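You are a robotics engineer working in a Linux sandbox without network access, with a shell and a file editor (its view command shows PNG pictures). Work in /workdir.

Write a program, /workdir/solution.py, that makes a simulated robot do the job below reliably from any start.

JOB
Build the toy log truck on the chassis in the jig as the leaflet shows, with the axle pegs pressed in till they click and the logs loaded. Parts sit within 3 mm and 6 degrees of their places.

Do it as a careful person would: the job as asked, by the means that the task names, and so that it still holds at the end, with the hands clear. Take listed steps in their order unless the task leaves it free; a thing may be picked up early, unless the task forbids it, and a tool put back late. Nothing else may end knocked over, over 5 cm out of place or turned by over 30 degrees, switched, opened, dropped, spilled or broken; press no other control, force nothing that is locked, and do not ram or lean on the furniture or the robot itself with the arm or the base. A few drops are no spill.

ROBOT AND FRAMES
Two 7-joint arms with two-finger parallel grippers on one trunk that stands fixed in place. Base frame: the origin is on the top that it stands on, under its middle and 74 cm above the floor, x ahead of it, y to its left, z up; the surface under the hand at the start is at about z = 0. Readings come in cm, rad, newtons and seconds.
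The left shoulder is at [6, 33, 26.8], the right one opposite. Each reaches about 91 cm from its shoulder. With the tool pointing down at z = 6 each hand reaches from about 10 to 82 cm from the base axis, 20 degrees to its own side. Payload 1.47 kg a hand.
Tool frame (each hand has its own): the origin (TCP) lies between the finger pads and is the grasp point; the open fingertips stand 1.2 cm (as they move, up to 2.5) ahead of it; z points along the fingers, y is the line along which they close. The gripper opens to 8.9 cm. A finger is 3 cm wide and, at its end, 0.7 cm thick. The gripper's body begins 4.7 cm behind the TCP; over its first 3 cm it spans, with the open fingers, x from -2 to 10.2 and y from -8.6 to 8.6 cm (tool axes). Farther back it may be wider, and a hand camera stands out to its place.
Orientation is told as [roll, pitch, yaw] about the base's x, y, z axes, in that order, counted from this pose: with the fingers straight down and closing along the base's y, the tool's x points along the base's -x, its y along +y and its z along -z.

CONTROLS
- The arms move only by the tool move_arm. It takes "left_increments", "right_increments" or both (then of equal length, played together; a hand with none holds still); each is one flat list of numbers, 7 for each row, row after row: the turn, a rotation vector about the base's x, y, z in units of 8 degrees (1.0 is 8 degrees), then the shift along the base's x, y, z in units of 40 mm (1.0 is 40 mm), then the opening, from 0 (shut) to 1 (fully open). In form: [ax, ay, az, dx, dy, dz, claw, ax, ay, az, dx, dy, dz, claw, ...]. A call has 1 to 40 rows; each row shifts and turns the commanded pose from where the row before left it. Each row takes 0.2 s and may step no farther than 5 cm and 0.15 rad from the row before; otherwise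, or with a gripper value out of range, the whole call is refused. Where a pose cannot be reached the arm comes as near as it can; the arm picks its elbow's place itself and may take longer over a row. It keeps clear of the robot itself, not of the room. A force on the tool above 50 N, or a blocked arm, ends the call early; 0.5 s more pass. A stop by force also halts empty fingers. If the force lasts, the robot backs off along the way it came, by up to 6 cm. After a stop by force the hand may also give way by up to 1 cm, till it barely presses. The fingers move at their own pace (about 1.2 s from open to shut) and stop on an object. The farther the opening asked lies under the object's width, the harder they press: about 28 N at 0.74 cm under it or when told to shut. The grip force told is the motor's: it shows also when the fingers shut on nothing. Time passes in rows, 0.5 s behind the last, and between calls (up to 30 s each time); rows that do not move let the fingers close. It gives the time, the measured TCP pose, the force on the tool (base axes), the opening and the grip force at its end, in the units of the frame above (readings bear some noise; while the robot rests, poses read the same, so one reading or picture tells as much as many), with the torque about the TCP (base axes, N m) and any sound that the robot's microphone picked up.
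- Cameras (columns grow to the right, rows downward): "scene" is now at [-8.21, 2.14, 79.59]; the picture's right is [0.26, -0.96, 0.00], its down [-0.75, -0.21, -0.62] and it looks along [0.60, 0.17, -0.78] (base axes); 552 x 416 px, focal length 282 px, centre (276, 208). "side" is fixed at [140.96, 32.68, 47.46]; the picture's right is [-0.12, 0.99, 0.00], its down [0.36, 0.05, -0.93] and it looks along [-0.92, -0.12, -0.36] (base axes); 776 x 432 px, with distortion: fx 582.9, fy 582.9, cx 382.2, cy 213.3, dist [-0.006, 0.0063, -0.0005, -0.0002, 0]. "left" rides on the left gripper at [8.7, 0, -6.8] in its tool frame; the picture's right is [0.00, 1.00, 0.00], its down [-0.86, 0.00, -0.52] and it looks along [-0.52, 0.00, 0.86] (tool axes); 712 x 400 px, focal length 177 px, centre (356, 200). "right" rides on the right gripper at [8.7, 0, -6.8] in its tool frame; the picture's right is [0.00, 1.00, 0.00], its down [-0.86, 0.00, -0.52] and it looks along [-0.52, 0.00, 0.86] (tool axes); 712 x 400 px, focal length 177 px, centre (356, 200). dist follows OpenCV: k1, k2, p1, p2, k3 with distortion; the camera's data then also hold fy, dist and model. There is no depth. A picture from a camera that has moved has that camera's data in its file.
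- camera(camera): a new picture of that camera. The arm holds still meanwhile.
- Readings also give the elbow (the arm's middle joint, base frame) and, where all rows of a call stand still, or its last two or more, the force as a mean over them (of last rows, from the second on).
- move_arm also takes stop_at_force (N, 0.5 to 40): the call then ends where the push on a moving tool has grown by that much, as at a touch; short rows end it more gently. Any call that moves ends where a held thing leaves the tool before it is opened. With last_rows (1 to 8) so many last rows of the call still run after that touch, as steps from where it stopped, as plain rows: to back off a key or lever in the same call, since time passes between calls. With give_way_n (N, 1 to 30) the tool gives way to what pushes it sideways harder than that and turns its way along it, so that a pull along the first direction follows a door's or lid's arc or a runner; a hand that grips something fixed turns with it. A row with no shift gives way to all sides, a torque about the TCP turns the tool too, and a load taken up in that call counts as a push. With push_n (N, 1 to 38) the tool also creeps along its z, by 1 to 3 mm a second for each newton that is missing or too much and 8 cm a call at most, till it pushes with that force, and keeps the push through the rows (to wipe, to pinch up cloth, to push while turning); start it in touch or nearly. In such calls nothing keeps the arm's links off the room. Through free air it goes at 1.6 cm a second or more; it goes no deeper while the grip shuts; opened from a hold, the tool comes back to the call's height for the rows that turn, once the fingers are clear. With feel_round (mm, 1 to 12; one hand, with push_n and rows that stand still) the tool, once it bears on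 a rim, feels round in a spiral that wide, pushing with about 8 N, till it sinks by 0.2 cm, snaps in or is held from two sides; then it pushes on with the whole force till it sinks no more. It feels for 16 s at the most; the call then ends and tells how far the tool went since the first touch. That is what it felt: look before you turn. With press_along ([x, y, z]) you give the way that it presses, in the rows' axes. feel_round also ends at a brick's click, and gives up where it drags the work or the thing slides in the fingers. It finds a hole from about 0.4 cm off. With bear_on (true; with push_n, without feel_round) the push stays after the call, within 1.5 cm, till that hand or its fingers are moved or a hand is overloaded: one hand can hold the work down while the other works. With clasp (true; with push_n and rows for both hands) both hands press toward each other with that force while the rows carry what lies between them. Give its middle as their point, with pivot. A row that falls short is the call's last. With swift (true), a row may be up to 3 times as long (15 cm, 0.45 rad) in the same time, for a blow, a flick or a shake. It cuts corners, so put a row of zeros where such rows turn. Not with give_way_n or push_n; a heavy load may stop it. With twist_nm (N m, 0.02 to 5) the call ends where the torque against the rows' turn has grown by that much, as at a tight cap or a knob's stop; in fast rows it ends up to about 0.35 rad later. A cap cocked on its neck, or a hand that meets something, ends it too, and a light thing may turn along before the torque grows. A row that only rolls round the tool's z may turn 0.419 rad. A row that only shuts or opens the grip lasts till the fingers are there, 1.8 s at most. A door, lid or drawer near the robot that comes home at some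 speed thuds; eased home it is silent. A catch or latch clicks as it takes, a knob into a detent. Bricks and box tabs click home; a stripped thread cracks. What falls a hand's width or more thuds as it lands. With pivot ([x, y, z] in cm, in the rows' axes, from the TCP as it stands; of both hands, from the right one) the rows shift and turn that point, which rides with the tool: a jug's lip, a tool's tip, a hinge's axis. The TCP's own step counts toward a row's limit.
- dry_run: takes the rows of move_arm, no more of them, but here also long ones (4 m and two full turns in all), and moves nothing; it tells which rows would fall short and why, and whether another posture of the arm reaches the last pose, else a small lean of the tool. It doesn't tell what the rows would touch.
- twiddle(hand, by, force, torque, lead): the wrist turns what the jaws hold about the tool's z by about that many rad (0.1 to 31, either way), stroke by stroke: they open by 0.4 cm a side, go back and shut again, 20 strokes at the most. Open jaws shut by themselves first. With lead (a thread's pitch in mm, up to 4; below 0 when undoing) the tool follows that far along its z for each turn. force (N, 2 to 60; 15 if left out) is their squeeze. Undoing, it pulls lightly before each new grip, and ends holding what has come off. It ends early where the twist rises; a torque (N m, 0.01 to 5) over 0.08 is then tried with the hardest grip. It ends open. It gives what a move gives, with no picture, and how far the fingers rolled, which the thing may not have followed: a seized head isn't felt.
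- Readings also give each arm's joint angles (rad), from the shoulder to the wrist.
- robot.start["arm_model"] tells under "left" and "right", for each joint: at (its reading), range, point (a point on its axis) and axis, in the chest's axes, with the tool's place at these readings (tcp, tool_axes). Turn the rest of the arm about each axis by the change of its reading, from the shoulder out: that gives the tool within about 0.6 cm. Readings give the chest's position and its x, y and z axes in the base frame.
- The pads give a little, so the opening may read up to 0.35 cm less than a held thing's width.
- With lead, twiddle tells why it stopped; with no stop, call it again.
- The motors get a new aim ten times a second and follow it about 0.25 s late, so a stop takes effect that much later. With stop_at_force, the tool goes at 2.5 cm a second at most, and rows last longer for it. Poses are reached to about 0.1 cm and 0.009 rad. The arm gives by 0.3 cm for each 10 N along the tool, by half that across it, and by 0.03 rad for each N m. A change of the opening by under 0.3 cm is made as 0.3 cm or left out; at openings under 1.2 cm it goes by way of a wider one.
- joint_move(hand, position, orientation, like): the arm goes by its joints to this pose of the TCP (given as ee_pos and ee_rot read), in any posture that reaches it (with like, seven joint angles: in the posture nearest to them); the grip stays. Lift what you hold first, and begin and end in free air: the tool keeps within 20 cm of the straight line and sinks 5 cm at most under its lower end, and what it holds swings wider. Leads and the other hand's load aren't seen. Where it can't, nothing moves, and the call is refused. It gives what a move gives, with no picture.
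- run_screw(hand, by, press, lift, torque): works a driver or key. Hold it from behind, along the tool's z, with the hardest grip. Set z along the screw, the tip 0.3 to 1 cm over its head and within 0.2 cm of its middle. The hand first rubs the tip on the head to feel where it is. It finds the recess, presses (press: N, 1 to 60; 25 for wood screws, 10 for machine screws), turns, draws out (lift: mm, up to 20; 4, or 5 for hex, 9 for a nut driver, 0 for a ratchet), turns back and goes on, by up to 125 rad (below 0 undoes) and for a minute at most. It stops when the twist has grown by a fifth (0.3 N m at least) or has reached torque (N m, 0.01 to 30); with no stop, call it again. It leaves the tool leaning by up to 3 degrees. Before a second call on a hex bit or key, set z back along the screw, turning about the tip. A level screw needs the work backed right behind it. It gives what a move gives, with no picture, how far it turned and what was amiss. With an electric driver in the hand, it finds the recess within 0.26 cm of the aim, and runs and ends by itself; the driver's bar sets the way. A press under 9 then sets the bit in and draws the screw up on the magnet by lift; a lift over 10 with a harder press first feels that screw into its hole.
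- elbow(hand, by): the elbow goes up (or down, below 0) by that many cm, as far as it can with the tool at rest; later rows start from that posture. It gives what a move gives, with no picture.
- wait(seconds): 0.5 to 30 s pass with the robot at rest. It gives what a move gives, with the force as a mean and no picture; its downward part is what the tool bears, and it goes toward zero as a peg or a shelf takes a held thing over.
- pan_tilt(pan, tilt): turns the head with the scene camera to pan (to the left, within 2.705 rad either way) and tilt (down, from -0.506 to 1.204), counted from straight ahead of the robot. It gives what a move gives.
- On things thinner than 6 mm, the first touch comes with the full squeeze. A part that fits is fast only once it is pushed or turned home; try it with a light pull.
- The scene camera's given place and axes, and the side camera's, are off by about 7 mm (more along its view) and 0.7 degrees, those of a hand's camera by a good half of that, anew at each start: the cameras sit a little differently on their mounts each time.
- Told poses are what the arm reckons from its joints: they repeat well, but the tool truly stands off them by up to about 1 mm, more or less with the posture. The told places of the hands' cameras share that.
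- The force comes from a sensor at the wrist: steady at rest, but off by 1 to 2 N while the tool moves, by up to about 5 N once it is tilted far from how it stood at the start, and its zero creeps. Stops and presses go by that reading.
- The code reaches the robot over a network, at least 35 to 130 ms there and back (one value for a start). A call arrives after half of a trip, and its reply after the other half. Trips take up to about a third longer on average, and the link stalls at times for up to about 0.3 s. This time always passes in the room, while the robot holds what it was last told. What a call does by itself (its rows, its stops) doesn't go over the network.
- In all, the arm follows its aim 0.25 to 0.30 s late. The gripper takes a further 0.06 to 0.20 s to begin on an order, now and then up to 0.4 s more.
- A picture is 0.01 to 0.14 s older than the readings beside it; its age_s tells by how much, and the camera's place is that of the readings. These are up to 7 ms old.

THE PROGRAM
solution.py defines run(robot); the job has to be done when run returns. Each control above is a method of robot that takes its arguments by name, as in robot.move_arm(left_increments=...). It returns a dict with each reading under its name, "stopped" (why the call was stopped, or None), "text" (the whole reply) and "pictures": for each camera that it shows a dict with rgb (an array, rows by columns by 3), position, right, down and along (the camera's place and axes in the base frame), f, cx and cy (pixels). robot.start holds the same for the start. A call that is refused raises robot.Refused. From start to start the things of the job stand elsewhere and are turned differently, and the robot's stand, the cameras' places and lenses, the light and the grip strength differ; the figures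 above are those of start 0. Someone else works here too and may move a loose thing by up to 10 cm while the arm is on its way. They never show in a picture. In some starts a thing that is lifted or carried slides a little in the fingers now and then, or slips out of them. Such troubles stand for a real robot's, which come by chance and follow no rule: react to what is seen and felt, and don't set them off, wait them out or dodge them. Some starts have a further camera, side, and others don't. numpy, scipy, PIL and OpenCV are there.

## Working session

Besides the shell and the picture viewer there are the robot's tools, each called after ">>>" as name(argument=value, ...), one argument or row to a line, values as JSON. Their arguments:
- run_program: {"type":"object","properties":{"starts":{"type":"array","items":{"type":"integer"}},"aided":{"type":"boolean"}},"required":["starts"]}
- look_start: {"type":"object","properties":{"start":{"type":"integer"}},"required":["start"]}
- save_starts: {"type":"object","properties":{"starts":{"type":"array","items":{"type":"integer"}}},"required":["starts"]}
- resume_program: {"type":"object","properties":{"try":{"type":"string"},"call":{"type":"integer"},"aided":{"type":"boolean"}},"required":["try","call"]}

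Start 0 reads:
t: 0.0
left_ee_pos: [33.4, 32.04, 37.3]
left_ee_rot: [-0.002, 0.0, 0.0]
left_force: [0.0, 0.0, 0.0]
left_wrist_torque: [0.0, 0.0, 0.0]
left_width: 8.87
left_grasp_force: 0.1
left_joint angles: [0.92, -0.836, -0.504, 2.185, -0.37, 1.716, -2.63]
left_elbow: [-3.28, 49.41, 49.89]
right_ee_pos: [46.16, -3.19, 36.7]
right_ee_rot: [0.0, 0.0, 0.0]
right_force: [0.0, 0.0, 0.0]
right_wrist_torque: [0.0, 0.0, 0.0]
right_width: 8.87
right_grasp_force: 0.1
right_joint angles: [0.449, 0.089, 0.202, 1.539, -0.017, 1.515, -2.489]
right_elbow: [12.5, -28.71, 55.5]
chest position: [-0.0, 0.0, 26.81]
chest axes: [[1.0, -0.0002, 0.0], [0.0002, 1.0, 0.0], [0.0, 0.0, 1.0]]
head pan, tilt: [0.269, 0.897]
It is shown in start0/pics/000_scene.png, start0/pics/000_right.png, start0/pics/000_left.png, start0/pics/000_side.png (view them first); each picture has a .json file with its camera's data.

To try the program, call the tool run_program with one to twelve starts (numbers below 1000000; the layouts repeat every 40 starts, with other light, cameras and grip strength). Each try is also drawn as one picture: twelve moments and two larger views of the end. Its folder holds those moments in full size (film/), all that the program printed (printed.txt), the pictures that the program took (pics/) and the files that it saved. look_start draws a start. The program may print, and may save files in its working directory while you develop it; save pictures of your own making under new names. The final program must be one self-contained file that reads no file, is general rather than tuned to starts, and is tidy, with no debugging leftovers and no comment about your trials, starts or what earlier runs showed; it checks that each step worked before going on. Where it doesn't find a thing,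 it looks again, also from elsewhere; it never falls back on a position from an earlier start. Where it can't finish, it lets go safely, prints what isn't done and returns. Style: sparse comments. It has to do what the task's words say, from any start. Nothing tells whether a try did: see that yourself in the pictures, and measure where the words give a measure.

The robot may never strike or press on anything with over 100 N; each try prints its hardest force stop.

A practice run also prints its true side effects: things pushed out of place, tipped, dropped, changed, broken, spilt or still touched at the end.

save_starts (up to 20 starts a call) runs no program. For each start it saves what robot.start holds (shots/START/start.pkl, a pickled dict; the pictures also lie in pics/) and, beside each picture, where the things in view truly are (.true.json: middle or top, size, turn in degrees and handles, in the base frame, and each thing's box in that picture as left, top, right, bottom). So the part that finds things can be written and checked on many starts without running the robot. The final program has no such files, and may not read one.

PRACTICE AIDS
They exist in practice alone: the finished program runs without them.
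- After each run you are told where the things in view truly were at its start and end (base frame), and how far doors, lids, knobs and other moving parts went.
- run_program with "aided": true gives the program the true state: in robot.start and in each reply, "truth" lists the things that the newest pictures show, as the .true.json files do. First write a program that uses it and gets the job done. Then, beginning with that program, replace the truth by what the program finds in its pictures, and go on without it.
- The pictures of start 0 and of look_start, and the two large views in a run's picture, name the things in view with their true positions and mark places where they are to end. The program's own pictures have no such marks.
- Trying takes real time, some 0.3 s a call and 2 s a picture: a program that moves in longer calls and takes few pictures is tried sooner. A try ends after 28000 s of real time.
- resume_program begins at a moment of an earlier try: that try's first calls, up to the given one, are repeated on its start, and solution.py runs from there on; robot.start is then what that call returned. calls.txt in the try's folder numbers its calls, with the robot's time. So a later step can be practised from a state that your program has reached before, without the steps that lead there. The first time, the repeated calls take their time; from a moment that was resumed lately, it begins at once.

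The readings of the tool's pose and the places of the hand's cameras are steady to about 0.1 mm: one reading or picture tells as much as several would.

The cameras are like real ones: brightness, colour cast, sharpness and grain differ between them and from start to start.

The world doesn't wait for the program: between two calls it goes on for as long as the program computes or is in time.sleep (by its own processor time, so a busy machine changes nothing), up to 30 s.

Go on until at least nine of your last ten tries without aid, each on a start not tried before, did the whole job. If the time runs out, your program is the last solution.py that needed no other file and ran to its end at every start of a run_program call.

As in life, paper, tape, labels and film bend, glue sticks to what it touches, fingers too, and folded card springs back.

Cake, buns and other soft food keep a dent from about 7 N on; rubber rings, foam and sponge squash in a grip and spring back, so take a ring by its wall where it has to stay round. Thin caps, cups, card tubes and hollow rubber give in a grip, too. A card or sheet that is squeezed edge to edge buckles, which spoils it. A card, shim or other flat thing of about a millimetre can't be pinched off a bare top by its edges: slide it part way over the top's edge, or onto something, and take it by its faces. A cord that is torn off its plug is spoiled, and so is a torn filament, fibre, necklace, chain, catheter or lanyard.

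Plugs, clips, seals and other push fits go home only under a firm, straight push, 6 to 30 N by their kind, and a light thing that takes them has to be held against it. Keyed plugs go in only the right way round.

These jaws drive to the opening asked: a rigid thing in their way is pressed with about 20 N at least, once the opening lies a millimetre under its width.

```bash
cd /workdir; ls -laR . | head -50; cat start0/pics/*.json; nproc; free -g; python3 -V; python3 -c "import cv2, numpy, scipy; print(cv2.__version__, numpy.__version__, scipy.__version__)"
```

```text
.:
total 16
drwxr-xr-x  4 agent agent 4096 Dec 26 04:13 .
drwxr-xr-x 22 root  root  4096 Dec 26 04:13 ..
drwxr-xr-x  2 agent agent 4096 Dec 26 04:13 pics
drwxr-xr-x  3 agent agent 4096 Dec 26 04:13 start0

./pics:
total 8
drwxr-xr-x 2 agent agent 4096 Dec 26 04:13 .
drwxr-xr-x 4 agent agent 4096 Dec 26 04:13 ..

./start0:
total 12
drwxr-xr-x 3 agent agent 4096 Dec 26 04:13 .
drwxr-xr-x 4 agent agent 4096 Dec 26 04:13 ..
drwxr-xr-x 2 agent agent 4096 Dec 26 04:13 pics

./start0/pics:
total 1860
drwxr-xr-x 2 agent agent   4096 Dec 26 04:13 .
drwxr-xr-x 3 agent agent   4096 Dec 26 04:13 ..
-rw-r--r-- 1 agent agent    193 Jan  1  1970 000_left.json
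-rw-r--r-- 1 agent agent 435885 Jan  1  1970 000_left.png
-rw-r--r-- 1 agent agent    191 Jan  1  1970 000_right.json
-rw-r--r-- 1 agent agent 478393 Jan  1  1970 000_right.png
-rw-r--r-- 1 agent agent    192 Jan  1  1970 000_scene.json
-rw-r--r-- 1 agent agent 407147 Jan  1  1970 000_scene.png
-rw-r--r-- 1 agent agent    275 Jan  1  1970 000_side.json
-rw-r--r-- 1 agent agent 551067 Jan  1  1970 000_side.png
{"position": [24.76, 32.13, 44.16], "right": [-0.0013, 1.0, -0.001], "down": [0.8558, 0.0016, 0.5173], "along": [0.5173, -0.0002, -0.8558], "f": 176.6, "cx": 356.0, "cy": 200.0, "age_s": 0.028}{"position": [37.5, -3.21, 43.48], "right": [-0.0003, 1.0, -0.0001], "down": [0.8559, 0.0003, 0.5172], "along": [0.5172, 0.0001, -0.8559], "f": 176.6, "cx": 356.0, "cy": 200.0, "age_s": 0.02}{"position": [-8.21, 2.14, 79.59], "right": [0.2648, -0.9643, 0.0], "down": [-0.7537, -0.207, -0.6238], "along": [0.6015, 0.1652, -0.7816], "f": 282.4, "cx": 276.0, "cy": 208.0, "age_s": 0.03}{"position": [140.96, 32.68, 47.46], "right": [-0.1247, 0.9922, 0.0], "down": [0.3606, 0.0453, -0.9316], "along": [-0.9243, -0.1161, -0.3635], "f": 582.9, "cx": 382.2, "cy": 213.3, "fy": 582.9, "dist": [-0.006, 0.0063, -0.0005, -0.0002, 0], "model": "radial", "age_s": 0.023}2
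               total        used        free      shared  buff/cache   available
Mem:               3           0           3           0           0           3
Swap:              0           0           0
Python 3.13.15
4.12.0 2.3.5 1.16.1
```

View /workdir/start0/pics/000_scene.png

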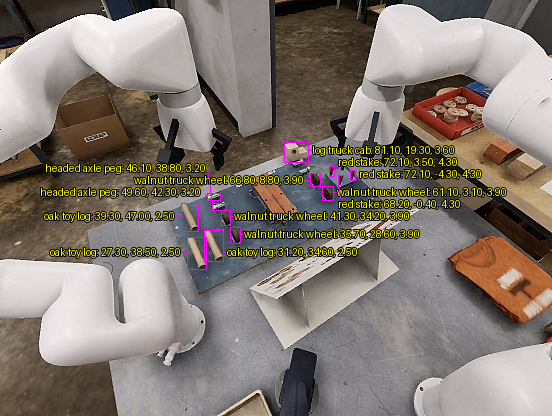

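View /workdir/start0/pics/000_right.png

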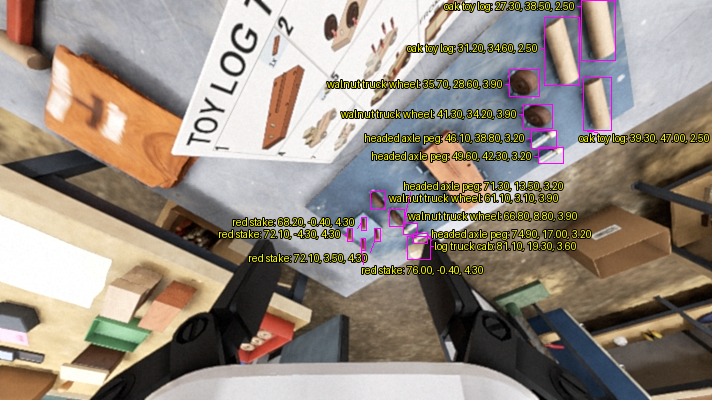

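View /workdir/start0/pics/000_left.png

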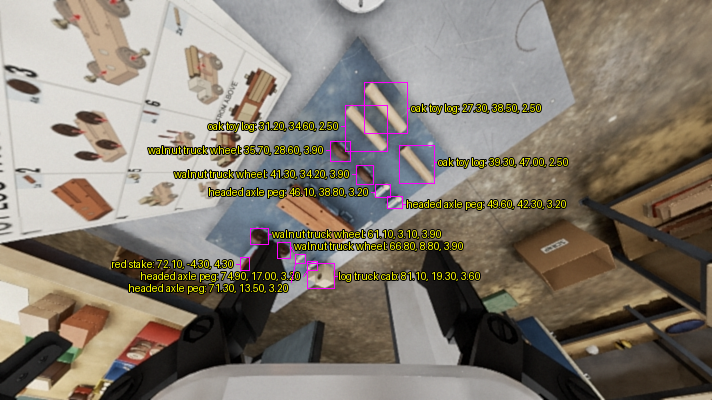

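View /workdir/start0/pics/000_side.png

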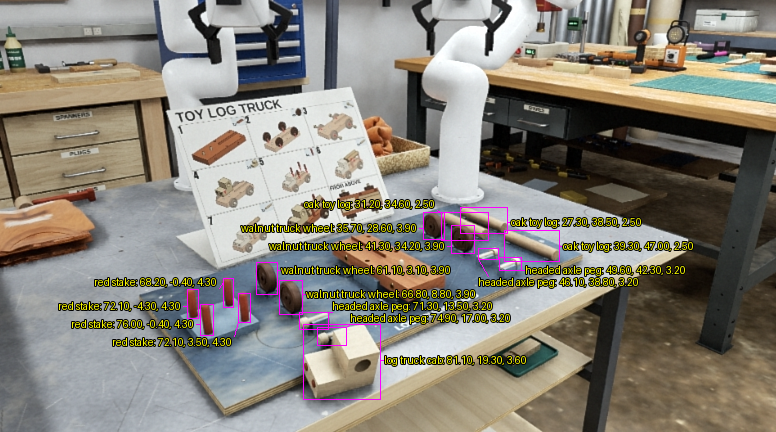

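>>> save_starts(
  starts=[0,1,2,3,4,5,6,7,8,9,10,11,12,13,14,15,16,17,18,19],
)

```text
shots/0: start.pkl, pics/000_scene.true.json, pics/000_right.true.json, pics/000_left.true.json, pics/000_side.true.json
shots/1: start.pkl, pics/000_scene.true.json, pics/000_right.true.json, pics/000_left.true.json, pics/000_side.true.json
shots/2: start.pkl, pics/000_scene.true.json, pics/000_right.true.json, pics/000_left.true.json, pics/000_side.true.json
shots/3: start.pkl, pics/000_scene.true.json, pics/000_right.true.json, pics/000_left.true.json, pics/000_side.true.json
shots/4: start.pkl, pics/000_scene.true.json, pics/000_right.true.json, pics/000_left.true.json, pics/000_side.true.json
shots/5: start.pkl, pics/000_scene.true.json, pics/000_right.true.json, pics/000_left.true.json, pics/000_side.true.json
shots/6: start.pkl, pics/000_scene.true.json, pics/000_right.true.json, pics/000_left.true.json, pics/000_side.true.json
shots/7: start.pkl, pics/000_scene.true.json, pics/000_right.true.json, pics/000_left.true.json, pics/000_side.true.json
shots/8: start.pkl, pics/000_scene.true.json, pics/000_right.true.json, pics/000_left.true.json, pics/000_side.true.json
shots/9: start.pkl, pics/000_scene.true.json, pics/000_right.true.json, pics/000_left.true.json, pics/000_side.true.json
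shots/10: start.pkl, pics/000_scene.true.json, pics/000_right.true.json, pics/000_left.true.json, pics/000_side.true.json
shots/11: start.pkl, pics/000_scene.true.json, pics/000_right.true.json, pics/000_left.true.json, pics/000_side.true.json
shots/12: start.pkl, pics/000_scene.true.json, pics/000_right.true.json, pics/000_left.true.json, pics/000_side.true.json
shots/13: start.pkl, pics/000_scene.true.json, pics/000_right.true.json, pics/000_left.true.json, pics/000_side.true.json
shots/14: start.pkl, pics/000_scene.true.json, pics/000_right.true.json, pics/000_left.true.json, pics/000_side.true.json
shots/15: start.pkl, pics/000_scene.true.json, pics/000_right.true.json, pics/000_left.true.json, pics/000_side.true.json
shots/16: start.pkl, pics/000_scene.true.json, pics/000_right.true.json, pics/000_left.true.json, pics/000_side.true.json
shots/17: start.pkl, pics/000_scene.true.json, pics/000_right.true.json, pics/000_left.true.json, pics/000_side.true.json
shots/18: start.pkl, pics/000_scene.true.json, pics/000_right.true.json, pics/000_left.true.json, pics/000_side.true.json
shots/19: start.pkl, pics/000_scene.true.json, pics/000_right.true.json, pics/000_left.true.json, pics/000_side.true.json
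```

>>> save_starts(
  starts=[20,21,22,23,24,25,26,27,28,29,30,31,32,33,34,35,36,37,38,39],
)

```text
shots/20: start.pkl, pics/000_scene.true.json, pics/000_right.true.json, pics/000_left.true.json, pics/000_side.true.json
shots/21: start.pkl, pics/000_scene.true.json, pics/000_right.true.json, pics/000_left.true.json, pics/000_side.true.json
shots/22: start.pkl, pics/000_scene.true.json, pics/000_right.true.json, pics/000_left.true.json, pics/000_side.true.json
shots/23: start.pkl, pics/000_scene.true.json, pics/000_right.true.json, pics/000_left.true.json, pics/000_side.true.json
shots/24: start.pkl, pics/000_scene.true.json, pics/000_right.true.json, pics/000_left.true.json, pics/000_side.true.json
shots/25: start.pkl, pics/000_scene.true.json, pics/000_right.true.json, pics/000_left.true.json, pics/000_side.true.json
shots/26: start.pkl, pics/000_scene.true.json, pics/000_right.true.json, pics/000_left.true.json, pics/000_side.true.json
shots/27: start.pkl, pics/000_scene.true.json, pics/000_right.true.json, pics/000_left.true.json, pics/000_side.true.json
shots/28: start.pkl, pics/000_scene.true.json, pics/000_right.true.json, pics/000_left.true.json, pics/000_side.true.json
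shots/29: start.pkl, pics/000_scene.true.json, pics/000_right.true.json, pics/000_left.true.json, pics/000_side.true.json
shots/30: start.pkl, pics/000_scene.true.json, pics/000_right.true.json, pics/000_left.true.json, pics/000_side.true.json
shots/31: start.pkl, pics/000_scene.true.json, pics/000_right.true.json, pics/000_left.true.json, pics/000_side.true.json
shots/32: start.pkl, pics/000_scene.true.json, pics/000_right.true.json, pics/000_left.true.json, pics/000_side.true.json
shots/33: start.pkl, pics/000_scene.true.json, pics/000_right.true.json, pics/000_left.true.json, pics/000_side.true.json
shots/34: start.pkl, pics/000_scene.true.json, pics/000_right.true.json, pics/000_left.true.json, pics/000_side.true.json
shots/35: start.pkl, pics/000_scene.true.json, pics/000_right.true.json, pics/000_left.true.json, pics/000_side.true.json
shots/36: start.pkl, pics/000_scene.true.json, pics/000_right.true.json, pics/000_left.true.json, pics/000_side.true.json
shots/37: start.pkl, pics/000_scene.true.json, pics/000_right.true.json, pics/000_left.true.json, pics/000_side.true.json
shots/38: start.pkl, pics/000_scene.true.json, pics/000_right.true.json, pics/000_left.true.json, pics/000_side.true.json
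shots/39: start.pkl, pics/000_scene.true.json, pics/000_right.true.json, pics/000_left.true.json, pics/000_side.true.json
```

```bash
cd /workdir; ls shots/0 shots/0/pics; cat shots/0/pics/000_side.true.json; python3 -c "
import pickle
s=pickle.load(open('shots/0/start.pkl','rb'))
for k,v in s.items():
    if k=='pictures':
        for c,p in v.items(): print(c,{a:(b if a!='rgb' else b.shape) for a,b in p.items()})
    else: print(k,repr(v))
"
```

```text
shots/0:
pics
start.pkl

shots/0/pics:
000_left.json
000_left.png
000_left.true.json
000_right.json
000_right.png
000_right.true.json
000_scene.json
000_scene.png
000_scene.true.json
000_side.json
000_side.png
000_side.true.json
{"time_s": 0.0, "things": [{"name": "log truck cab", "centre": [81.1, 19.3, 3.6], "size": [5.0, 7.8, 5.8], "yaw": 34.0, "tilt": 15, "foot_top_z": [0.0, 7.2], "box": [303, 324, 380, 399]}, {"name": "walnut truck wheel", "centre": [66.8, 8.8, 3.9], "size": [5.0, 5.0, 1.4], "yaw": 45.0, "tilt": 90, "foot_top_z": [1.3, 6.5], "box": [279, 280, 302, 314]}, {"name": "walnut truck wheel", "centre": [41.3, 34.2, 3.9], "size": [5.0, 5.0, 1.4], "yaw": 45.0, "tilt": 90, "foot_top_z": [1.3, 6.5], "box": [451, 225, 474, 253]}, {"name": "walnut truck wheel", "centre": [61.1, 3.1, 3.9], "size": [5.0, 5.0, 1.4], "yaw": 45.0, "tilt": 90, "foot_top_z": [1.3, 6.5], "box": [256, 262, 277, 294]}, {"name": "walnut truck wheel", "centre": [35.7, 28.6, 3.9], "size": [5.0, 5.0, 1.4], "yaw": 45.0, "tilt": 90, "foot_top_z": [1.3, 6.5], "box": [423, 212, 444, 239]}, {"name": "red stake", "centre": [72.1, 3.5, 4.3], "size": [1.2, 1.2, 5.4], "yaw": 135.0, "tilt": 0, "foot_top_z": [1.6, 7.0], "box": [238, 293, 250, 322]}, {"name": "red stake", "centre": [68.2, -0.4, 4.3], "size": [1.2, 1.2, 5.4], "yaw": 135.0, "tilt": 0, "foot_top_z":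 [1.6, 7.0], "box": [223, 278, 233, 307]}, {"name": "red stake", "centre": [76.0, -0.4, 4.3], "size": [1.2, 1.2, 5.4], "yaw": 135.0, "tilt": 0, "foot_top_z": [1.6, 7.0], "box": [200, 304, 213, 335]}, {"name": "red stake", "centre": [72.1, -4.3, 4.3], "size": [1.2, 1.2, 5.4], "yaw": 135.0, "tilt": 0, "foot_top_z": [1.6, 7.0], "box": [187, 289, 198, 318]}, {"name": "oak toy log", "centre": [31.2, 34.6, 2.5], "size": [2.2, 2.2, 11.4], "yaw": 135.0, "tilt": 90, "foot_top_z": [1.3, 3.7], "box": [441, 212, 488, 240]}, {"name": "oak toy log", "centre": [27.3, 38.5, 2.5], "size": [2.2, 2.2, 11.4], "yaw": 135.0, "tilt": 90, "foot_top_z": [1.3, 3.7], "box": [460, 207, 507, 233]}, {"name": "oak toy log", "centre": [39.3, 47.0, 2.5], "size": [2.2, 2.2, 11.4], "yaw": 135.0, "tilt": 90, "foot_top_z": [1.3, 3.7], "box": [504, 230, 559, 261]}, {"name": "headed axle peg", "centre": [74.9, 17.0, 3.2], "size": [1.5, 1.5, 4.5], "yaw": -136.0, "tilt": 90, "foot_top_z": [2.4, 4.0], "box": [317, 327, 346, 345]}, {"name": "headed axle peg", "centre": [49.6, 42.3, 3.2], "size": [1.5, 1.5, 4.5], "yaw": -135.0, "tilt": 90, "foot_top_z": [2.4, 4.0], "box": [499, 257, 521, 270]}, {"name": "headed axle peg", "centre": [71.3, 13.5, 3.2], "size": [1.5, 1.5, 4.5], "yaw": -136.0, "tilt": 90, "foot_top_z": [2.4, 4.0], "box": [299, 312, 328, 329]}, {"name": "headed axle peg", "centre": [46.1, 38.8, 3.2], "size": [1.5, 1.5, 4.5], "yaw": -135.0, "tilt": 90, "foot_top_z": [2.4, 4.0], "box": [478, 248, 498, 259]}]}stopped None
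text 't: 0.0\nleft_ee_pos: [33.4, 32.04, 37.3]\nleft_ee_rot: [-0.002, 0.0, 0.0]\nleft_force: [0.0, 0.0, 0.0]\nleft_wrist_torque: [0.0, 0.0, 0.0]\nleft_width: 8.87\nleft_grasp_force: 0.1\nleft_joint angles: [0.92, -0.836, -0.504, 2.185, -0.37, 1.716, -2.63]\nleft_elbow: [-3.28, 49.41, 49.89]\nright_ee_pos: [46.16, -3.19, 36.7]\nright_ee_rot: [0.0, 0.0, 0.0]\nright_force: [0.0, 0.0, 0.0]\nright_wrist_torque: [0.0, 0.0, 0.0]\nright_width: 8.87\nright_grasp_force: 0.1\nright_joint angles: [0.449, 0.089, 0.202, 1.539, -0.017, 1.515, -2.489]\nright_elbow: [12.5, -28.71, 55.5]\nchest position: [-0.0, 0.0, 26.81]\nchest axes: [[1.0, -0.0002, 0.0], [0.0002, 1.0, 0.0], [0.0, 0.0, 1.0]]\nhead pan, tilt: [0.269, 0.897]'
t 0.0
left_ee_pos [33.4, 32.04, 37.3]
left_ee_rot [-0.002, 0.0, 0.0]
left_force [0.0, 0.0, 0.0]
left_wrist_torque [0.0, 0.0, 0.0]
left_width 8.87
left_grasp_force 0.1
left_joint angles [0.92, -0.836, -0.504, 2.185, -0.37, 1.716, -2.63]
left_elbow [-3.28, 49.41, 49.89]
right_ee_pos [46.16, -3.19, 36.7]
right_ee_rot [0.0, 0.0, 0.0]
right_force [0.0, 0.0, 0.0]
right_wrist_torque [0.0, 0.0, 0.0]
right_width 8.87
right_grasp_force 0.1
right_joint angles [0.449, 0.089, 0.202, 1.539, -0.017, 1.515, -2.489]
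right_elbow [12.5, -28.71, 55.5]
chest position [-0.0, 0.0, 26.81]
chest axes [[1.0, -0.0002, 0.0], [0.0002, 1.0, 0.0], [0.0, 0.0, 1.0]]
head pan, tilt [0.269, 0.897]
scene {'position': array([-8.21,  2.14, 79.59]), 'right': array([ 0.2648, -0.9643,  0.    ]), 'down': array([-0.7537, -0.207 , -0.6238]), 'along': array([ 0.6015,  0.1652, -0.7816]), 'f': 282.4, 'cx': 276.0, 'cy': 208.0, 'age_s': 0.03, 'rgb': (416, 552, 3)}
right {'position': array([37.5 , -3.21, 43.48]), 'right': array([-3.e-04,  1.e+00, -1.e-04]), 'down': array([8.559e-01, 3.000e-04, 5.172e-01]), 'along': array([ 5.172e-01,  1.000e-04, -8.559e-01]), 'f': 176.6, 'cx': 356.0, 'cy': 200.0, 'age_s': 0.02, 'rgb': (400, 712, 3)}
left {'position': array([24.76, 32.13, 44.16]), 'right': array([-0.0013,  1.    , -0.001 ]), 'down': array([0.8558, 0.0016, 0.5173]), 'along': array([ 5.173e-01, -2.000e-04, -8.558e-01]), 'f': 176.6, 'cx': 356.0, 'cy': 200.0, 'age_s': 0.028, 'rgb': (400, 712, 3)}
side {'position': array([140.96,  32.68,  47.46]), 'right': array([-0.1247,  0.9922,  0.    ]), 'down': array([ 0.3606,  0.0453, -0.9316]), 'along': array([-0.9243, -0.1161, -0.3635]), 'f': 582.9, 'cx': 382.2, 'cy': 213.3, 'fy': 582.9, 'dist': array([-0.006 ,  0.0063, -0.0005, -0.0002,  0.    ]), 'model': 'radial', 'age_s': 0.023, 'rgb': (432, 776, 3)}
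arm_model {'left': {'at': [0.92049, -0.83601, -0.50423, 2.18445, -0.36966, 1.71531, -2.63056], 'range': [[-3.05433, 3.05433], [-2.02458, 2.05949], [-3.05433, 3.05433], [-0.05236, 3.15905], [-3.05433, 3.05433], [-1.65806, 3.10669], [-3.05433, 3.05433]], 'point': [[6.0, 33.0, 0.0], [6.0, 33.0, 0.0], [-7.16, 50.3, 19.65], [-3.28, 49.38, 23.06], [26.76, 35.81, 35.17], [26.76, 35.81, 35.17], [33.39, 32.08, 25.48]], 'axis': [[0.0, 0.0, -1.0], [0.7959, 0.6054, 0.0], [0.4492, -0.5905, -0.6705], [0.5007, 0.7879, -0.3584], [-0.8636, 0.4829, -0.145], [0.4882, 0.8727, -0.001], [-0.0004, 0.0014, 1.0]], 'slides': [False, False, False, False, False, False, False], 'tcp': [33.4, 32.06, 10.5], 'tool_axes': [[-1.0, -0.001, -0.0004], [-0.001, 1.0, -0.0014], [0.0004, -0.0014, -1.0]]}, 'right': {'at': [0.44925, 0.08866, 0.20263, 1.5399, -0.01815, 1.5146, -2.48954], 'range': [[-3.05433, 3.05433], [-2.02458, 2.05949], [-3.05433, 3.05433], [-0.05236, 3.15905], [-3.05433, 3.05433], [-1.65806, 3.10669], [-3.05433, 3.05433]], 'point': [[6.0, -33.0, 0.0], [6.0, -33.0, 0.0], [8.34, -31.87, 29.19], [12.49, -28.7, 28.73], [40.1, -7.79, 34.56], [40.1, -7.79, 34.56], [46.14, -3.18, 24.86]], 'axis': [[0.0, 0.0, 1.0], [-0.4343, 0.9008, 0.0], [0.0797, 0.0384, 0.9961], [-0.6059, 0.7953, 0.0178], [0.7936, 0.6059, -0.0558], [-0.6068, 0.7948, -0.0003], [0.0004, -0.0001, -1.0]], 'slides': [False, False, False, False, False, False, False], 'tcp': [46.15, -3.18, 9.88], 'tool_axes': [[-1.0, -0.0001, -0.0004], [-0.0001, 1.0, -0.0001], [0.0004, -0.0001, -1.0]]}}
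```

```bash
cd /workdir; mkdir -p tmp; cat > tmp/a.py <<'E'
import pickle,json,glob,numpy as np
from PIL import Image
for i in range(40):
    s=pickle.load(open(f'shots/{i}/start.pkl','rb'))
    th={}
    for f in glob.glob(f'shots/{i}/pics/*.true.json'):
        for t in json.load(open(f))['things']:
            th[(t['name'],tuple(t['centre']))]=t
    names={}
    for (n,c),t in th.items(): names.setdefault(n,[]).append(t)
    print(i,list(s['pictures']),s['left_ee_pos'],s['right_ee_pos'],s['head pan, tilt'],{n:len(v) for n,v in names.items()})
    for n,v in names.items():
        if 'cab' in n: print('     ',n,v[0]['centre'],v[0]['yaw'],v[0]['tilt'],v[0]['size'],v[0]['foot_top_z'])
    w=[t for n,v in names.items() if 'wheel' in n for t in v]
    print('      wheels',np.mean([t['centre'] for t in w],0),w[0]['yaw'],w[0]['size'])
E
python3 tmp/a.py
```

```text
0 ['scene', 'right', 'left', 'side'] [33.4, 32.04, 37.3] [46.16, -3.19, 36.7] [0.269, 0.897] {'log truck cab': 1, 'walnut truck wheel': 4, 'red stake': 4, 'oak toy log': 3, 'headed axle peg': 4}
      log truck cab [81.1, 19.3, 3.6] 34.0 15 [5.0, 7.8, 5.8] [0.0, 7.2]
      wheels [51.225 18.675  3.9  ] 45.0 [5.0, 5.0, 1.4]
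1 ['scene', 'right', 'left', 'side'] [38.17, 26.21, 35.87] [38.12, -8.92, 36.31] [0.206, 0.93] {'log truck cab': 1, 'walnut truck wheel': 4, 'red stake': 4, 'oak toy log': 3, 'headed axle peg': 4}
      log truck cab [71.1, -11.4, 4.3] 65.0 0 [5.0, 7.8, 5.8] [1.4, 7.2]
      wheels [51.225 18.675  3.9  ] 45.0 [5.0, 5.0, 1.4]
2 ['scene', 'right', 'left', 'side'] [42.38, 30.83, 27.84] [46.21, -2.14, 35.32] [0.253, 0.888] {'log truck cab': 1, 'walnut truck wheel': 4, 'red stake': 4, 'oak toy log': 3, 'headed axle peg': 4}
      log truck cab [85.3, 15.5, 3.7] 128.0 12 [5.0, 7.8, 5.8] [0.0, 7.4]
      wheels [51.225 18.675  3.9  ] 45.0 [5.0, 5.0, 1.4]
3 ['scene', 'right', 'left', 'side'] [46.27, 46.05, 37.95] [53.28, -2.93, 30.2] [0.363, 0.867] {'log truck cab': 1, 'walnut truck wheel': 4, 'red stake': 4, 'oak toy log': 3, 'headed axle peg': 4}
      log truck cab [84.2, 15.4, 4.3] -51.0 0 [5.0, 7.8, 5.8] [1.4, 7.2]
      wheels [51.225 25.775  3.9  ] 45.0 [5.0, 5.0, 1.4]
4 ['scene', 'right', 'left', 'side'] [43.14, 31.51, 31.1] [38.78, -5.81, 34.0] [0.229, 0.935] {'log truck cab': 1, 'walnut truck wheel': 4, 'red stake': 4, 'oak toy log': 3, 'headed axle peg': 4}
      log truck cab [59.1, -4.8, 4.3] -139.0 0 [5.0, 7.8, 5.8] [1.4, 7.2]
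      wheels [51.225 18.675  3.9  ] 45.0 [5.0, 5.0, 1.4]
5 ['scene', 'right', 'left', 'side'] [44.28, 46.38, 29.27] [46.25, 0.68, 33.16] [0.632, 1.079] {'log truck cab': 1, 'walnut truck wheel': 4, 'red stake': 4, 'oak toy log': 3, 'headed axle peg': 4}
      log truck cab [84.6, 20.5, 4.1] -77.0 16 [5.0, 7.8, 5.8] [0.0, 8.1]
      wheels [51.225 25.775  3.9  ] 45.0 [5.0, 5.0, 1.4]
6 ['scene', 'right', 'left', 'side'] [44.35, 38.75, 32.54] [41.87, -50.8, 37.76] [0.384, 0.913] {'log truck cab': 1, 'walnut truck wheel': 4, 'red stake': 4, 'oak toy log': 3, 'headed axle peg': 4}
      log truck cab [76.2, 7.2, 4.3] 54.0 0 [5.0, 7.8, 5.8] [1.4, 7.2]
      wheels [51.225 18.675  3.9  ] 45.0 [5.0, 5.0, 1.4]
7 ['scene', 'right', 'left', 'side'] [39.79, 47.94, 30.56] [46.3, 0.62, 34.29] [0.349, 0.881] {'log truck cab': 1, 'walnut truck wheel': 4, 'red stake': 4, 'oak toy log': 3, 'headed axle peg': 4}
      log truck cab [65.7, 41.9, 2.9] 51.0 0 [5.0, 7.8, 5.8] [0.0, 5.8]
      wheels [51.225 25.775  3.9  ] 45.0 [5.0, 5.0, 1.4]
8 ['scene', 'right', 'left', 'side'] [38.31, 25.92, 33.75] [38.5, -7.14, 34.69] [0.279, 0.901] {'log truck cab': 1, 'walnut truck wheel': 4, 'red stake': 4, 'oak toy log': 3, 'headed axle peg': 4}
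      log truck cab [63.0, -7.6, 4.3] 74.0 0 [5.0, 7.8, 5.8] [1.4, 7.2]
      wheels [51.225 18.675  3.9  ] 45.0 [5.0, 5.0, 1.4]
9 ['scene', 'right', 'left', 'side'] [35.2, 34.09, 33.49] [38.73, -5.59, 35.87] [0.367, 0.911] {'log truck cab': 1, 'walnut truck wheel': 4, 'red stake': 4, 'oak toy log': 3, 'headed axle peg': 4}
      log truck cab [85.5, 6.0, 4.3] 73.0 0 [5.0, 7.8, 5.8] [1.4, 7.2]
      wheels [51.225 18.675  3.9  ] 45.0 [5.0, 5.0, 1.4]
10 ['scene', 'right', 'left', 'side'] [44.58, 24.36, 29.02] [35.3, -16.95, 36.17] [0.159, 0.958] {'log truck cab': 1, 'walnut truck wheel': 4, 'red stake': 4, 'oak toy log': 3, 'headed axle peg': 4}
      log truck cab [76.2, -7.1, 4.3] -156.0 0 [5.0, 7.8, 5.8] [1.4, 7.2]
      wheels [47.8    1.125  3.9  ] -135.0 [5.0, 5.0, 1.4]
11 ['scene', 'right', 'left', 'side'] [36.09, 33.29, 31.39] [39.01, -3.33, 30.12] [0.316, 0.918] {'log truck cab': 1, 'walnut truck wheel': 4, 'red stake': 4, 'oak toy log': 3, 'headed axle peg': 4}
      log truck cab [56.6, 11.7, 4.3] 145.0 0 [5.0, 7.8, 5.8] [1.4, 7.2]
      wheels [51.225 18.675  3.9  ] 45.0 [5.0, 5.0, 1.4]
12 ['scene', 'right', 'left', 'side'] [40.48, 34.37, 33.64] [55.09, -4.06, 29.22] [0.506, 0.689] {'log truck cab': 1, 'walnut truck wheel': 4, 'red stake': 4, 'oak toy log': 3, 'headed axle peg': 4}
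      log truck cab [66.0, -0.5, 4.3] -162.0 0 [5.0, 7.8, 5.8] [1.4, 7.2]
      wheels [51.225 25.775  3.9  ] 45.0 [5.0, 5.0, 1.4]
13 ['scene', 'right', 'left', 'side'] [34.16, 40.35, 37.28] [46.3, -0.68, 31.91] [0.36, 0.899] {'log truck cab': 1, 'walnut truck wheel': 4, 'red stake': 4, 'oak toy log': 3, 'headed axle peg': 4}
      log truck cab [53.3, 12.7, 4.3] -6.0 0 [5.0, 7.8, 5.8] [1.4, 7.2]
      wheels [51.225 25.775  3.9  ] 45.0 [5.0, 5.0, 1.4]
14 ['scene', 'right', 'left', 'side'] [36.29, 14.74, 34.94] [37.26, -58.05, 40.35] [0.096, 1.011] {'log truck cab': 1, 'walnut truck wheel': 4, 'red stake': 4, 'oak toy log': 3, 'headed axle peg': 4}
      log truck cab [51.9, -3.9, 4.3] 156.0 0 [5.0, 7.8, 5.8] [1.4, 7.2]
      wheels [44.15   4.525  3.9  ] 45.0 [5.0, 5.0, 1.4]
15 ['scene', 'right', 'left', 'side'] [39.39, 30.54, 37.16] [38.41, -7.64, 28.65] [0.319, 0.813] {'log truck cab': 1, 'walnut truck wheel': 4, 'red stake': 4, 'oak toy log': 3, 'headed axle peg': 4}
      log truck cab [63.0, -6.6, 4.3] 75.0 0 [5.0, 7.8, 5.8] [1.4, 7.2]
      wheels [51.225 18.675  3.9  ] 45.0 [5.0, 5.0, 1.4]
16 ['scene', 'right', 'left', 'side'] [44.61, 32.58, 28.44] [41.73, -51.14, 31.2] [0.445, 0.794] {'log truck cab': 1, 'walnut truck wheel': 4, 'red stake': 4, 'oak toy log': 3, 'headed axle peg': 4}
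      log truck cab [80.5, 4.1, 4.3] -49.0 0 [5.0, 7.8, 5.8] [1.4, 7.2]
      wheels [51.225 18.675  3.9  ] 45.0 [5.0, 5.0, 1.4]
17 ['scene', 'right', 'left', 'side'] [42.98, 39.8, 28.05] [45.97, -5.37, 35.94] [0.321, 0.894] {'log truck cab': 1, 'walnut truck wheel': 4, 'red stake': 4, 'oak toy log': 3, 'headed axle peg': 4}
      log truck cab [76.4, 8.9, 4.3] -44.0 0 [5.0, 7.8, 5.8] [1.4, 7.2]
      wheels [51.225 18.675  3.9  ] 45.0 [5.0, 5.0, 1.4]
18 ['scene', 'right', 'left', 'side'] [36.87, 27.98, 30.27] [31.66, -4.47, 37.35] [0.356, 0.892] {'log truck cab': 1, 'walnut truck wheel': 4, 'red stake': 4, 'oak toy log': 3, 'headed axle peg': 4}
      log truck cab [70.6, 24.8, 4.3] -74.0 0 [5.0, 7.8, 5.8] [1.4, 7.2]
      wheels [51.225 18.675  3.9  ] 45.0 [5.0, 5.0, 1.4]
19 ['scene', 'right', 'left', 'side'] [38.45, 25.76, 30.88] [41.53, -51.45, 31.68] [0.195, 0.902] {'log truck cab': 1, 'walnut truck wheel': 4, 'red stake': 4, 'oak toy log': 3, 'headed axle peg': 4}
      log truck cab [63.0, -4.5, 4.3] 82.0 0 [5.0, 7.8, 5.8] [1.4, 7.2]
      wheels [51.225 18.675  3.9  ] 45.0 [5.0, 5.0, 1.4]
20 ['scene', 'right', 'left', 'side'] [44.8, 46.9, 34.53] [31.92, 2.59, 37.07] [0.4, 0.913] {'log truck cab': 1, 'walnut truck wheel': 4, 'red stake': 4, 'oak toy log': 3, 'headed axle peg': 4}
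      log truck cab [82.9, 18.4, 3.5] -147.0 17 [5.0, 7.8, 5.8] [0.0, 7.0]
      wheels [44.175 25.775  3.9  ] 45.0 [5.0, 5.0, 1.4]
21 ['scene', 'right', 'left', 'side'] [40.72, 47.66, 32.0] [51.4, -0.76, 27.2] [0.496, 0.737] {'log truck cab': 1, 'walnut truck wheel': 4, 'red stake': 4, 'oak toy log': 3, 'headed axle peg': 4}
      log truck cab [90.2, 12.3, 3.9] 21.0 13 [5.0, 7.8, 5.8] [0.0, 7.8]
      wheels [51.225 25.775  3.9  ] 45.0 [5.0, 5.0, 1.4]
22 ['scene', 'right', 'left', 'side'] [36.99, 27.86, 37.26] [38.89, -4.59, 29.0] [0.274, 0.892] {'log truck cab': 1, 'walnut truck wheel': 4, 'red stake': 4, 'oak toy log': 3, 'headed axle peg': 4}
      log truck cab [85.4, 7.7, 4.3] -60.0 0 [5.0, 7.8, 5.8] [1.4, 7.2]
      wheels [51.225 18.675  3.9  ] 45.0 [5.0, 5.0, 1.4]
23 ['scene', 'right', 'left', 'side'] [36.91, 38.57, 32.76] [46.24, -0.69, 34.93] [0.358, 0.871] {'log truck cab': 1, 'walnut truck wheel': 4, 'red stake': 4, 'oak toy log': 3, 'headed axle peg': 4}
      log truck cab [88.2, 9.5, 3.7] -35.0 25 [5.0, 7.8, 5.8] [0.0, 7.4]
      wheels [51.225 25.775  3.9  ] 45.0 [5.0, 5.0, 1.4]
24 ['scene', 'right', 'left', 'side'] [32.18, 22.3, 37.2] [38.08, -9.04, 38.16] [0.232, 0.953] {'log truck cab': 1, 'walnut truck wheel': 4, 'red stake': 4, 'oak toy log': 3, 'headed axle peg': 4}
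      log truck cab [78.5, -1.8, 4.3] -10.0 0 [5.0, 7.8, 5.8] [1.4, 7.2]
      wheels [44.2  11.65  3.9 ] 45.0 [5.0, 5.0, 1.4]
25 ['scene', 'right', 'left', 'side'] [34.89, 17.77, 37.23] [36.71, -13.64, 32.11] [0.08, 1.0] {'log truck cab': 1, 'walnut truck wheel': 4, 'red stake': 4, 'oak toy log': 3, 'headed axle peg': 4}
      log truck cab [50.3, -20.4, 4.3] -112.0 0 [5.0, 7.8, 5.8] [1.4, 7.2]
      wheels [44.125  4.575  3.9  ] 45.0 [5.0, 5.0, 1.4]
26 ['scene', 'right', 'left', 'side'] [40.34, 40.46, 28.08] [38.43, -7.75, 33.14] [0.265, 0.902] {'log truck cab': 1, 'walnut truck wheel': 4, 'red stake': 4, 'oak toy log': 3, 'headed axle peg': 4}
      log truck cab [87.0, 9.2, 4.3] 98.0 0 [5.0, 7.8, 5.8] [1.4, 7.2]
      wheels [51.225 18.675  3.9  ] 45.0 [5.0, 5.0, 1.4]
27 ['scene', 'right', 'left', 'side'] [36.82, 13.25, 30.93] [35.81, -15.97, 33.09] [0.098, 0.995] {'log truck cab': 1, 'walnut truck wheel': 4, 'red stake': 4, 'oak toy log': 3, 'headed axle peg': 4}
      log truck cab [64.2, -27.0, 4.0] 102.0 17 [5.0, 7.8, 5.8] [0.0, 8.0]
      wheels [44.125  4.575  3.9  ] 45.0 [5.0, 5.0, 1.4]
28 ['scene', 'right', 'left', 'side'] [37.8, 26.72, 35.47] [46.22, -2.37, 28.35] [0.34, 0.897] {'log truck cab': 1, 'walnut truck wheel': 4, 'red stake': 4, 'oak toy log': 3, 'headed axle peg': 4}
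      log truck cab [85.0, 8.7, 4.3] -155.0 0 [5.0, 7.8, 5.8] [1.4, 7.2]
      wheels [51.225 18.675  3.9  ] 45.0 [5.0, 5.0, 1.4]
29 ['scene', 'right', 'left', 'side'] [40.97, 34.51, 28.74] [38.86, -4.76, 33.88] [0.56, 1.005] {'log truck cab': 1, 'walnut truck wheel': 4, 'red stake': 4, 'oak toy log': 3, 'headed axle peg': 4}
      log truck cab [62.6, -2.4, 4.3] 8.0 0 [5.0, 7.8, 5.8] [1.4, 7.2]
      wheels [51.225 25.775  3.9  ] 45.0 [5.0, 5.0, 1.4]
30 ['scene', 'right', 'left', 'side'] [35.19, 39.71, 33.12] [46.23, -1.89, 32.37] [0.337, 0.866] {'log truck cab': 1, 'walnut truck wheel': 4, 'red stake': 4, 'oak toy log': 3, 'headed axle peg': 4}
      log truck cab [89.0, 19.1, 3.7] 127.0 11 [5.0, 7.8, 5.8] [0.0, 7.3]
      wheels [51.225 25.775  3.9  ] 45.0 [5.0, 5.0, 1.4]
31 ['scene', 'right', 'left', 'side'] [45.48, 46.45, 31.13] [46.26, -0.64, 36.99] [0.333, 0.894] {'log truck cab': 1, 'walnut truck wheel': 4, 'red stake': 4, 'oak toy log': 3, 'headed axle peg': 4}
      log truck cab [70.4, 24.6, 4.3] 170.0 0 [5.0, 7.8, 5.8] [1.4, 7.2]
      wheels [51.225 18.675  3.9  ] 45.0 [5.0, 5.0, 1.4]
32 ['scene', 'right', 'left', 'side'] [38.4, 36.91, 30.37] [38.59, -6.53, 32.98] [0.257, 0.92] {'log truck cab': 1, 'walnut truck wheel': 4, 'red stake': 4, 'oak toy log': 3, 'headed axle peg': 4}
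      log truck cab [71.0, 24.8, 4.3] 88.0 0 [5.0, 7.8, 5.8] [1.4, 7.2]
      wheels [51.225 18.675  3.9  ] 45.0 [5.0, 5.0, 1.4]
33 ['scene', 'right', 'left', 'side'] [45.24, 43.98, 31.43] [39.04, 2.98, 37.41] [0.365, 0.885] {'log truck cab': 1, 'walnut truck wheel': 4, 'red stake': 4, 'oak toy log': 3, 'headed axle peg': 4}
      log truck cab [51.4, 8.0, 4.3] -94.0 0 [5.0, 7.8, 5.8] [1.4, 7.2]
      wheels [51.225 25.775  3.9  ] 45.0 [5.0, 5.0, 1.4]
34 ['scene', 'right', 'left', 'side'] [40.99, 46.38, 33.21] [50.26, -4.51, 35.65] [0.36, 0.867] {'log truck cab': 1, 'walnut truck wheel': 4, 'red stake': 4, 'oak toy log': 3, 'headed axle peg': 4}
      log truck cab [87.7, 19.1, 3.6] 48.0 21 [5.0, 7.8, 5.8] [0.0, 7.2]
      wheels [51.225 25.775  3.9  ] 45.0 [5.0, 5.0, 1.4]
35 ['scene', 'right', 'left', 'side'] [46.68, 46.08, 34.8] [46.21, -2.0, 27.7] [0.415, 0.885] {'log truck cab': 1, 'walnut truck wheel': 4, 'red stake': 4, 'oak toy log': 3, 'headed axle peg': 4}
      log truck cab [82.6, 10.2, 4.3] 52.0 0 [5.0, 7.8, 5.8] [1.4, 7.2]
      wheels [51.225 25.775  3.9  ] 45.0 [5.0, 5.0, 1.4]
36 ['scene', 'right', 'left', 'side'] [36.57, 14.25, 33.63] [36.0, -15.33, 32.73] [0.056, 1.004] {'log truck cab': 1, 'walnut truck wheel': 4, 'red stake': 4, 'oak toy log': 3, 'headed axle peg': 4}
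      log truck cab [63.7, 3.0, 4.3] 62.0 0 [5.0, 7.8, 5.8] [1.4, 7.2]
      wheels [44.15  -2.525  3.9  ] 45.0 [5.0, 5.0, 1.4]
37 ['scene', 'right', 'left', 'side'] [42.49, 47.97, 29.59] [46.28, 0.17, 33.07] [0.246, 0.927] {'log truck cab': 1, 'walnut truck wheel': 4, 'red stake': 4, 'oak toy log': 3, 'headed axle peg': 4}
      log truck cab [66.8, 33.7, 3.6] 55.0 20 [5.0, 7.8, 5.8] [0.0, 7.2]
      wheels [51.225 18.675  3.9  ] 45.0 [5.0, 5.0, 1.4]
38 ['scene', 'right', 'left', 'side'] [25.55, 67.98, 29.37] [46.17, -3.15, 34.41] [0.382, 0.935] {'log truck cab': 1, 'walnut truck wheel': 4, 'red stake': 4, 'oak toy log': 3, 'headed axle peg': 4}
      log truck cab [57.8, 11.0, 4.3] -23.0 0 [5.0, 7.8, 5.8] [1.4, 7.2]
      wheels [51.225 18.675  3.9  ] 45.0 [5.0, 5.0, 1.4]
39 ['scene', 'right', 'left', 'side'] [44.64, 43.57, 32.3] [46.1, 3.79, 34.71] [0.4, 0.887] {'log truck cab': 1, 'walnut truck wheel': 4, 'red stake': 4, 'oak toy log': 3, 'headed axle peg': 4}
      log truck cab [58.0, 16.7, 4.3] -127.0 0 [5.0, 7.8, 5.8] [1.4, 7.2]
      wheels [51.225 25.775  3.9  ] 45.0 [5.0, 5.0, 1.4]
```

```bash
cd /workdir; cat > tmp/b.py <<'E'
import pickle,numpy as np,cv2
s=pickle.load(open('shots/0/start.pkl','rb'))
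im=s['pictures']['side']['rgb']
c=im[80:280,150:410]
cv2.imwrite('tmp/leaf.png',cv2.resize(c,None,fx=5,fy=5,interpolation=cv2.INTER_CUBIC)[:,:,::-1])
c=im[190:420,160:600]
cv2.imwrite('tmp/board.png',cv2.resize(c,None,fx=3.5,fy=3.5,interpolation=cv2.INTER_CUBIC)[:,:,::-1])
E
python3 tmp/b.py
```

```text
(no output)
```

View /workdir/tmp/leaf.png

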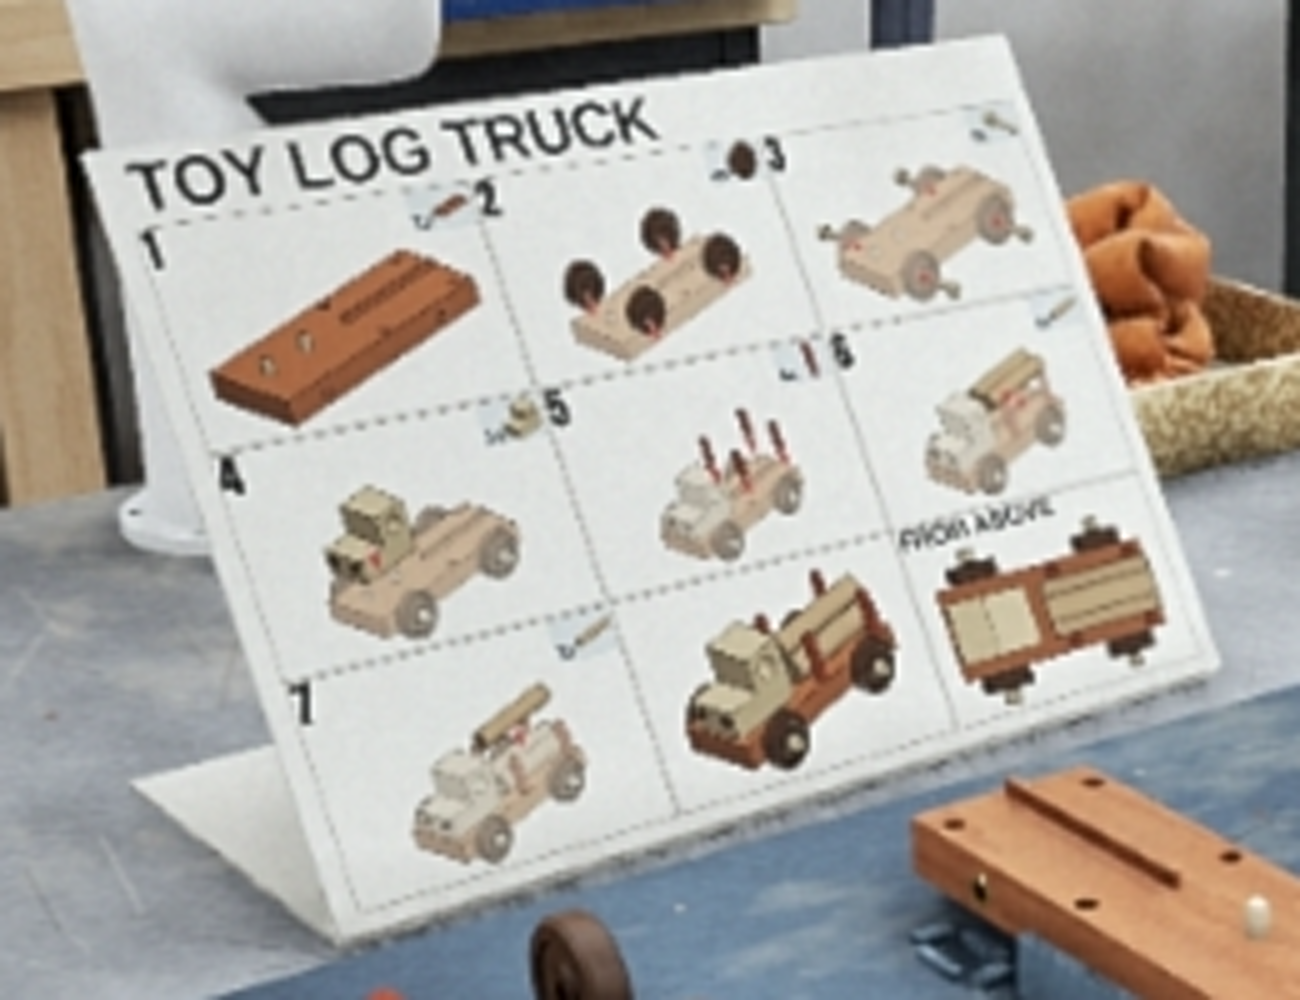

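View /workdir/tmp/board.png

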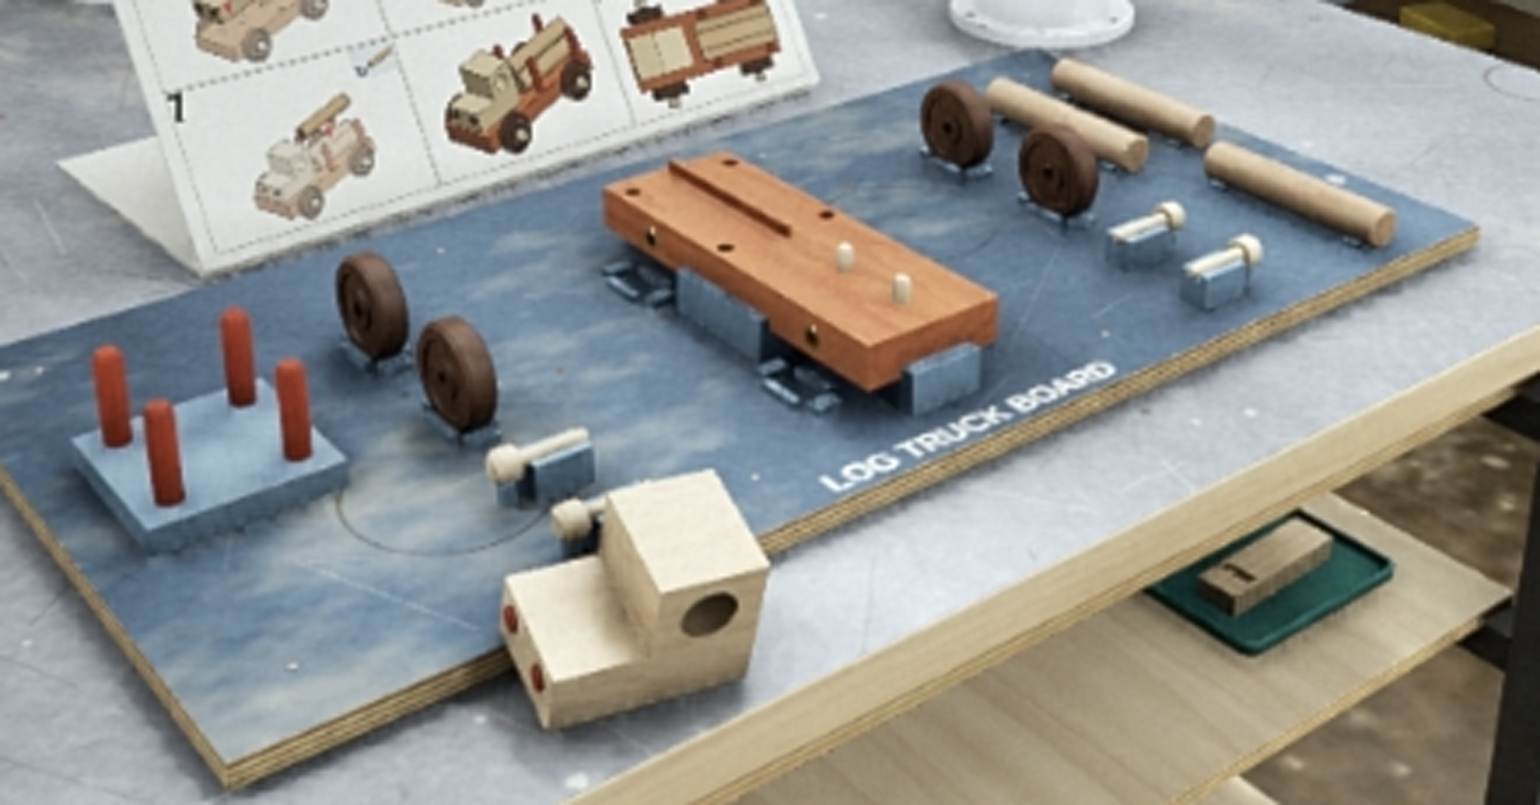

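```bash
cd /workdir; cat > tmp/c.py <<'E'
import pickle,numpy as np,cv2,sys
def sheet(cam,ids,cols,name,sc=1):
    ims=[]
    for i in ids:
        s=pickle.load(open(f'shots/{i}/start.pkl','rb'))
        im=s['pictures'][cam]['rgb'][:,:,::-1].copy()
        if sc!=1: im=cv2.resize(im,None,fx=sc,fy=sc,interpolation=cv2.INTER_AREA)
        cv2.putText(im,str(i),(5,25),0,0.9,(0,255,255),2)
        ims.append(im)
    h=max(i.shape[0] for i in ims);w=max(i.shape[1] for i in ims)
    ims=[cv2.copyMakeBorder(i,0,h-i.shape[0],0,w-i.shape[1],0) for i in ims]
    while len(ims)%cols: ims.append(ims[0]*0)
    cv2.imwrite(name,np.vstack([np.hstack(ims[k:k+cols]) for k in range(0,len(ims),cols)]))
sheet('side',[1,3,7,10,11,14,18,25,36],3,'tmp/s1.png',0.85)
sheet('scene',[1,3,7,10,11,14,18,25,36],3,'tmp/s2.png',1)
E
python3 tmp/c.py
```

```text
(no output)
```

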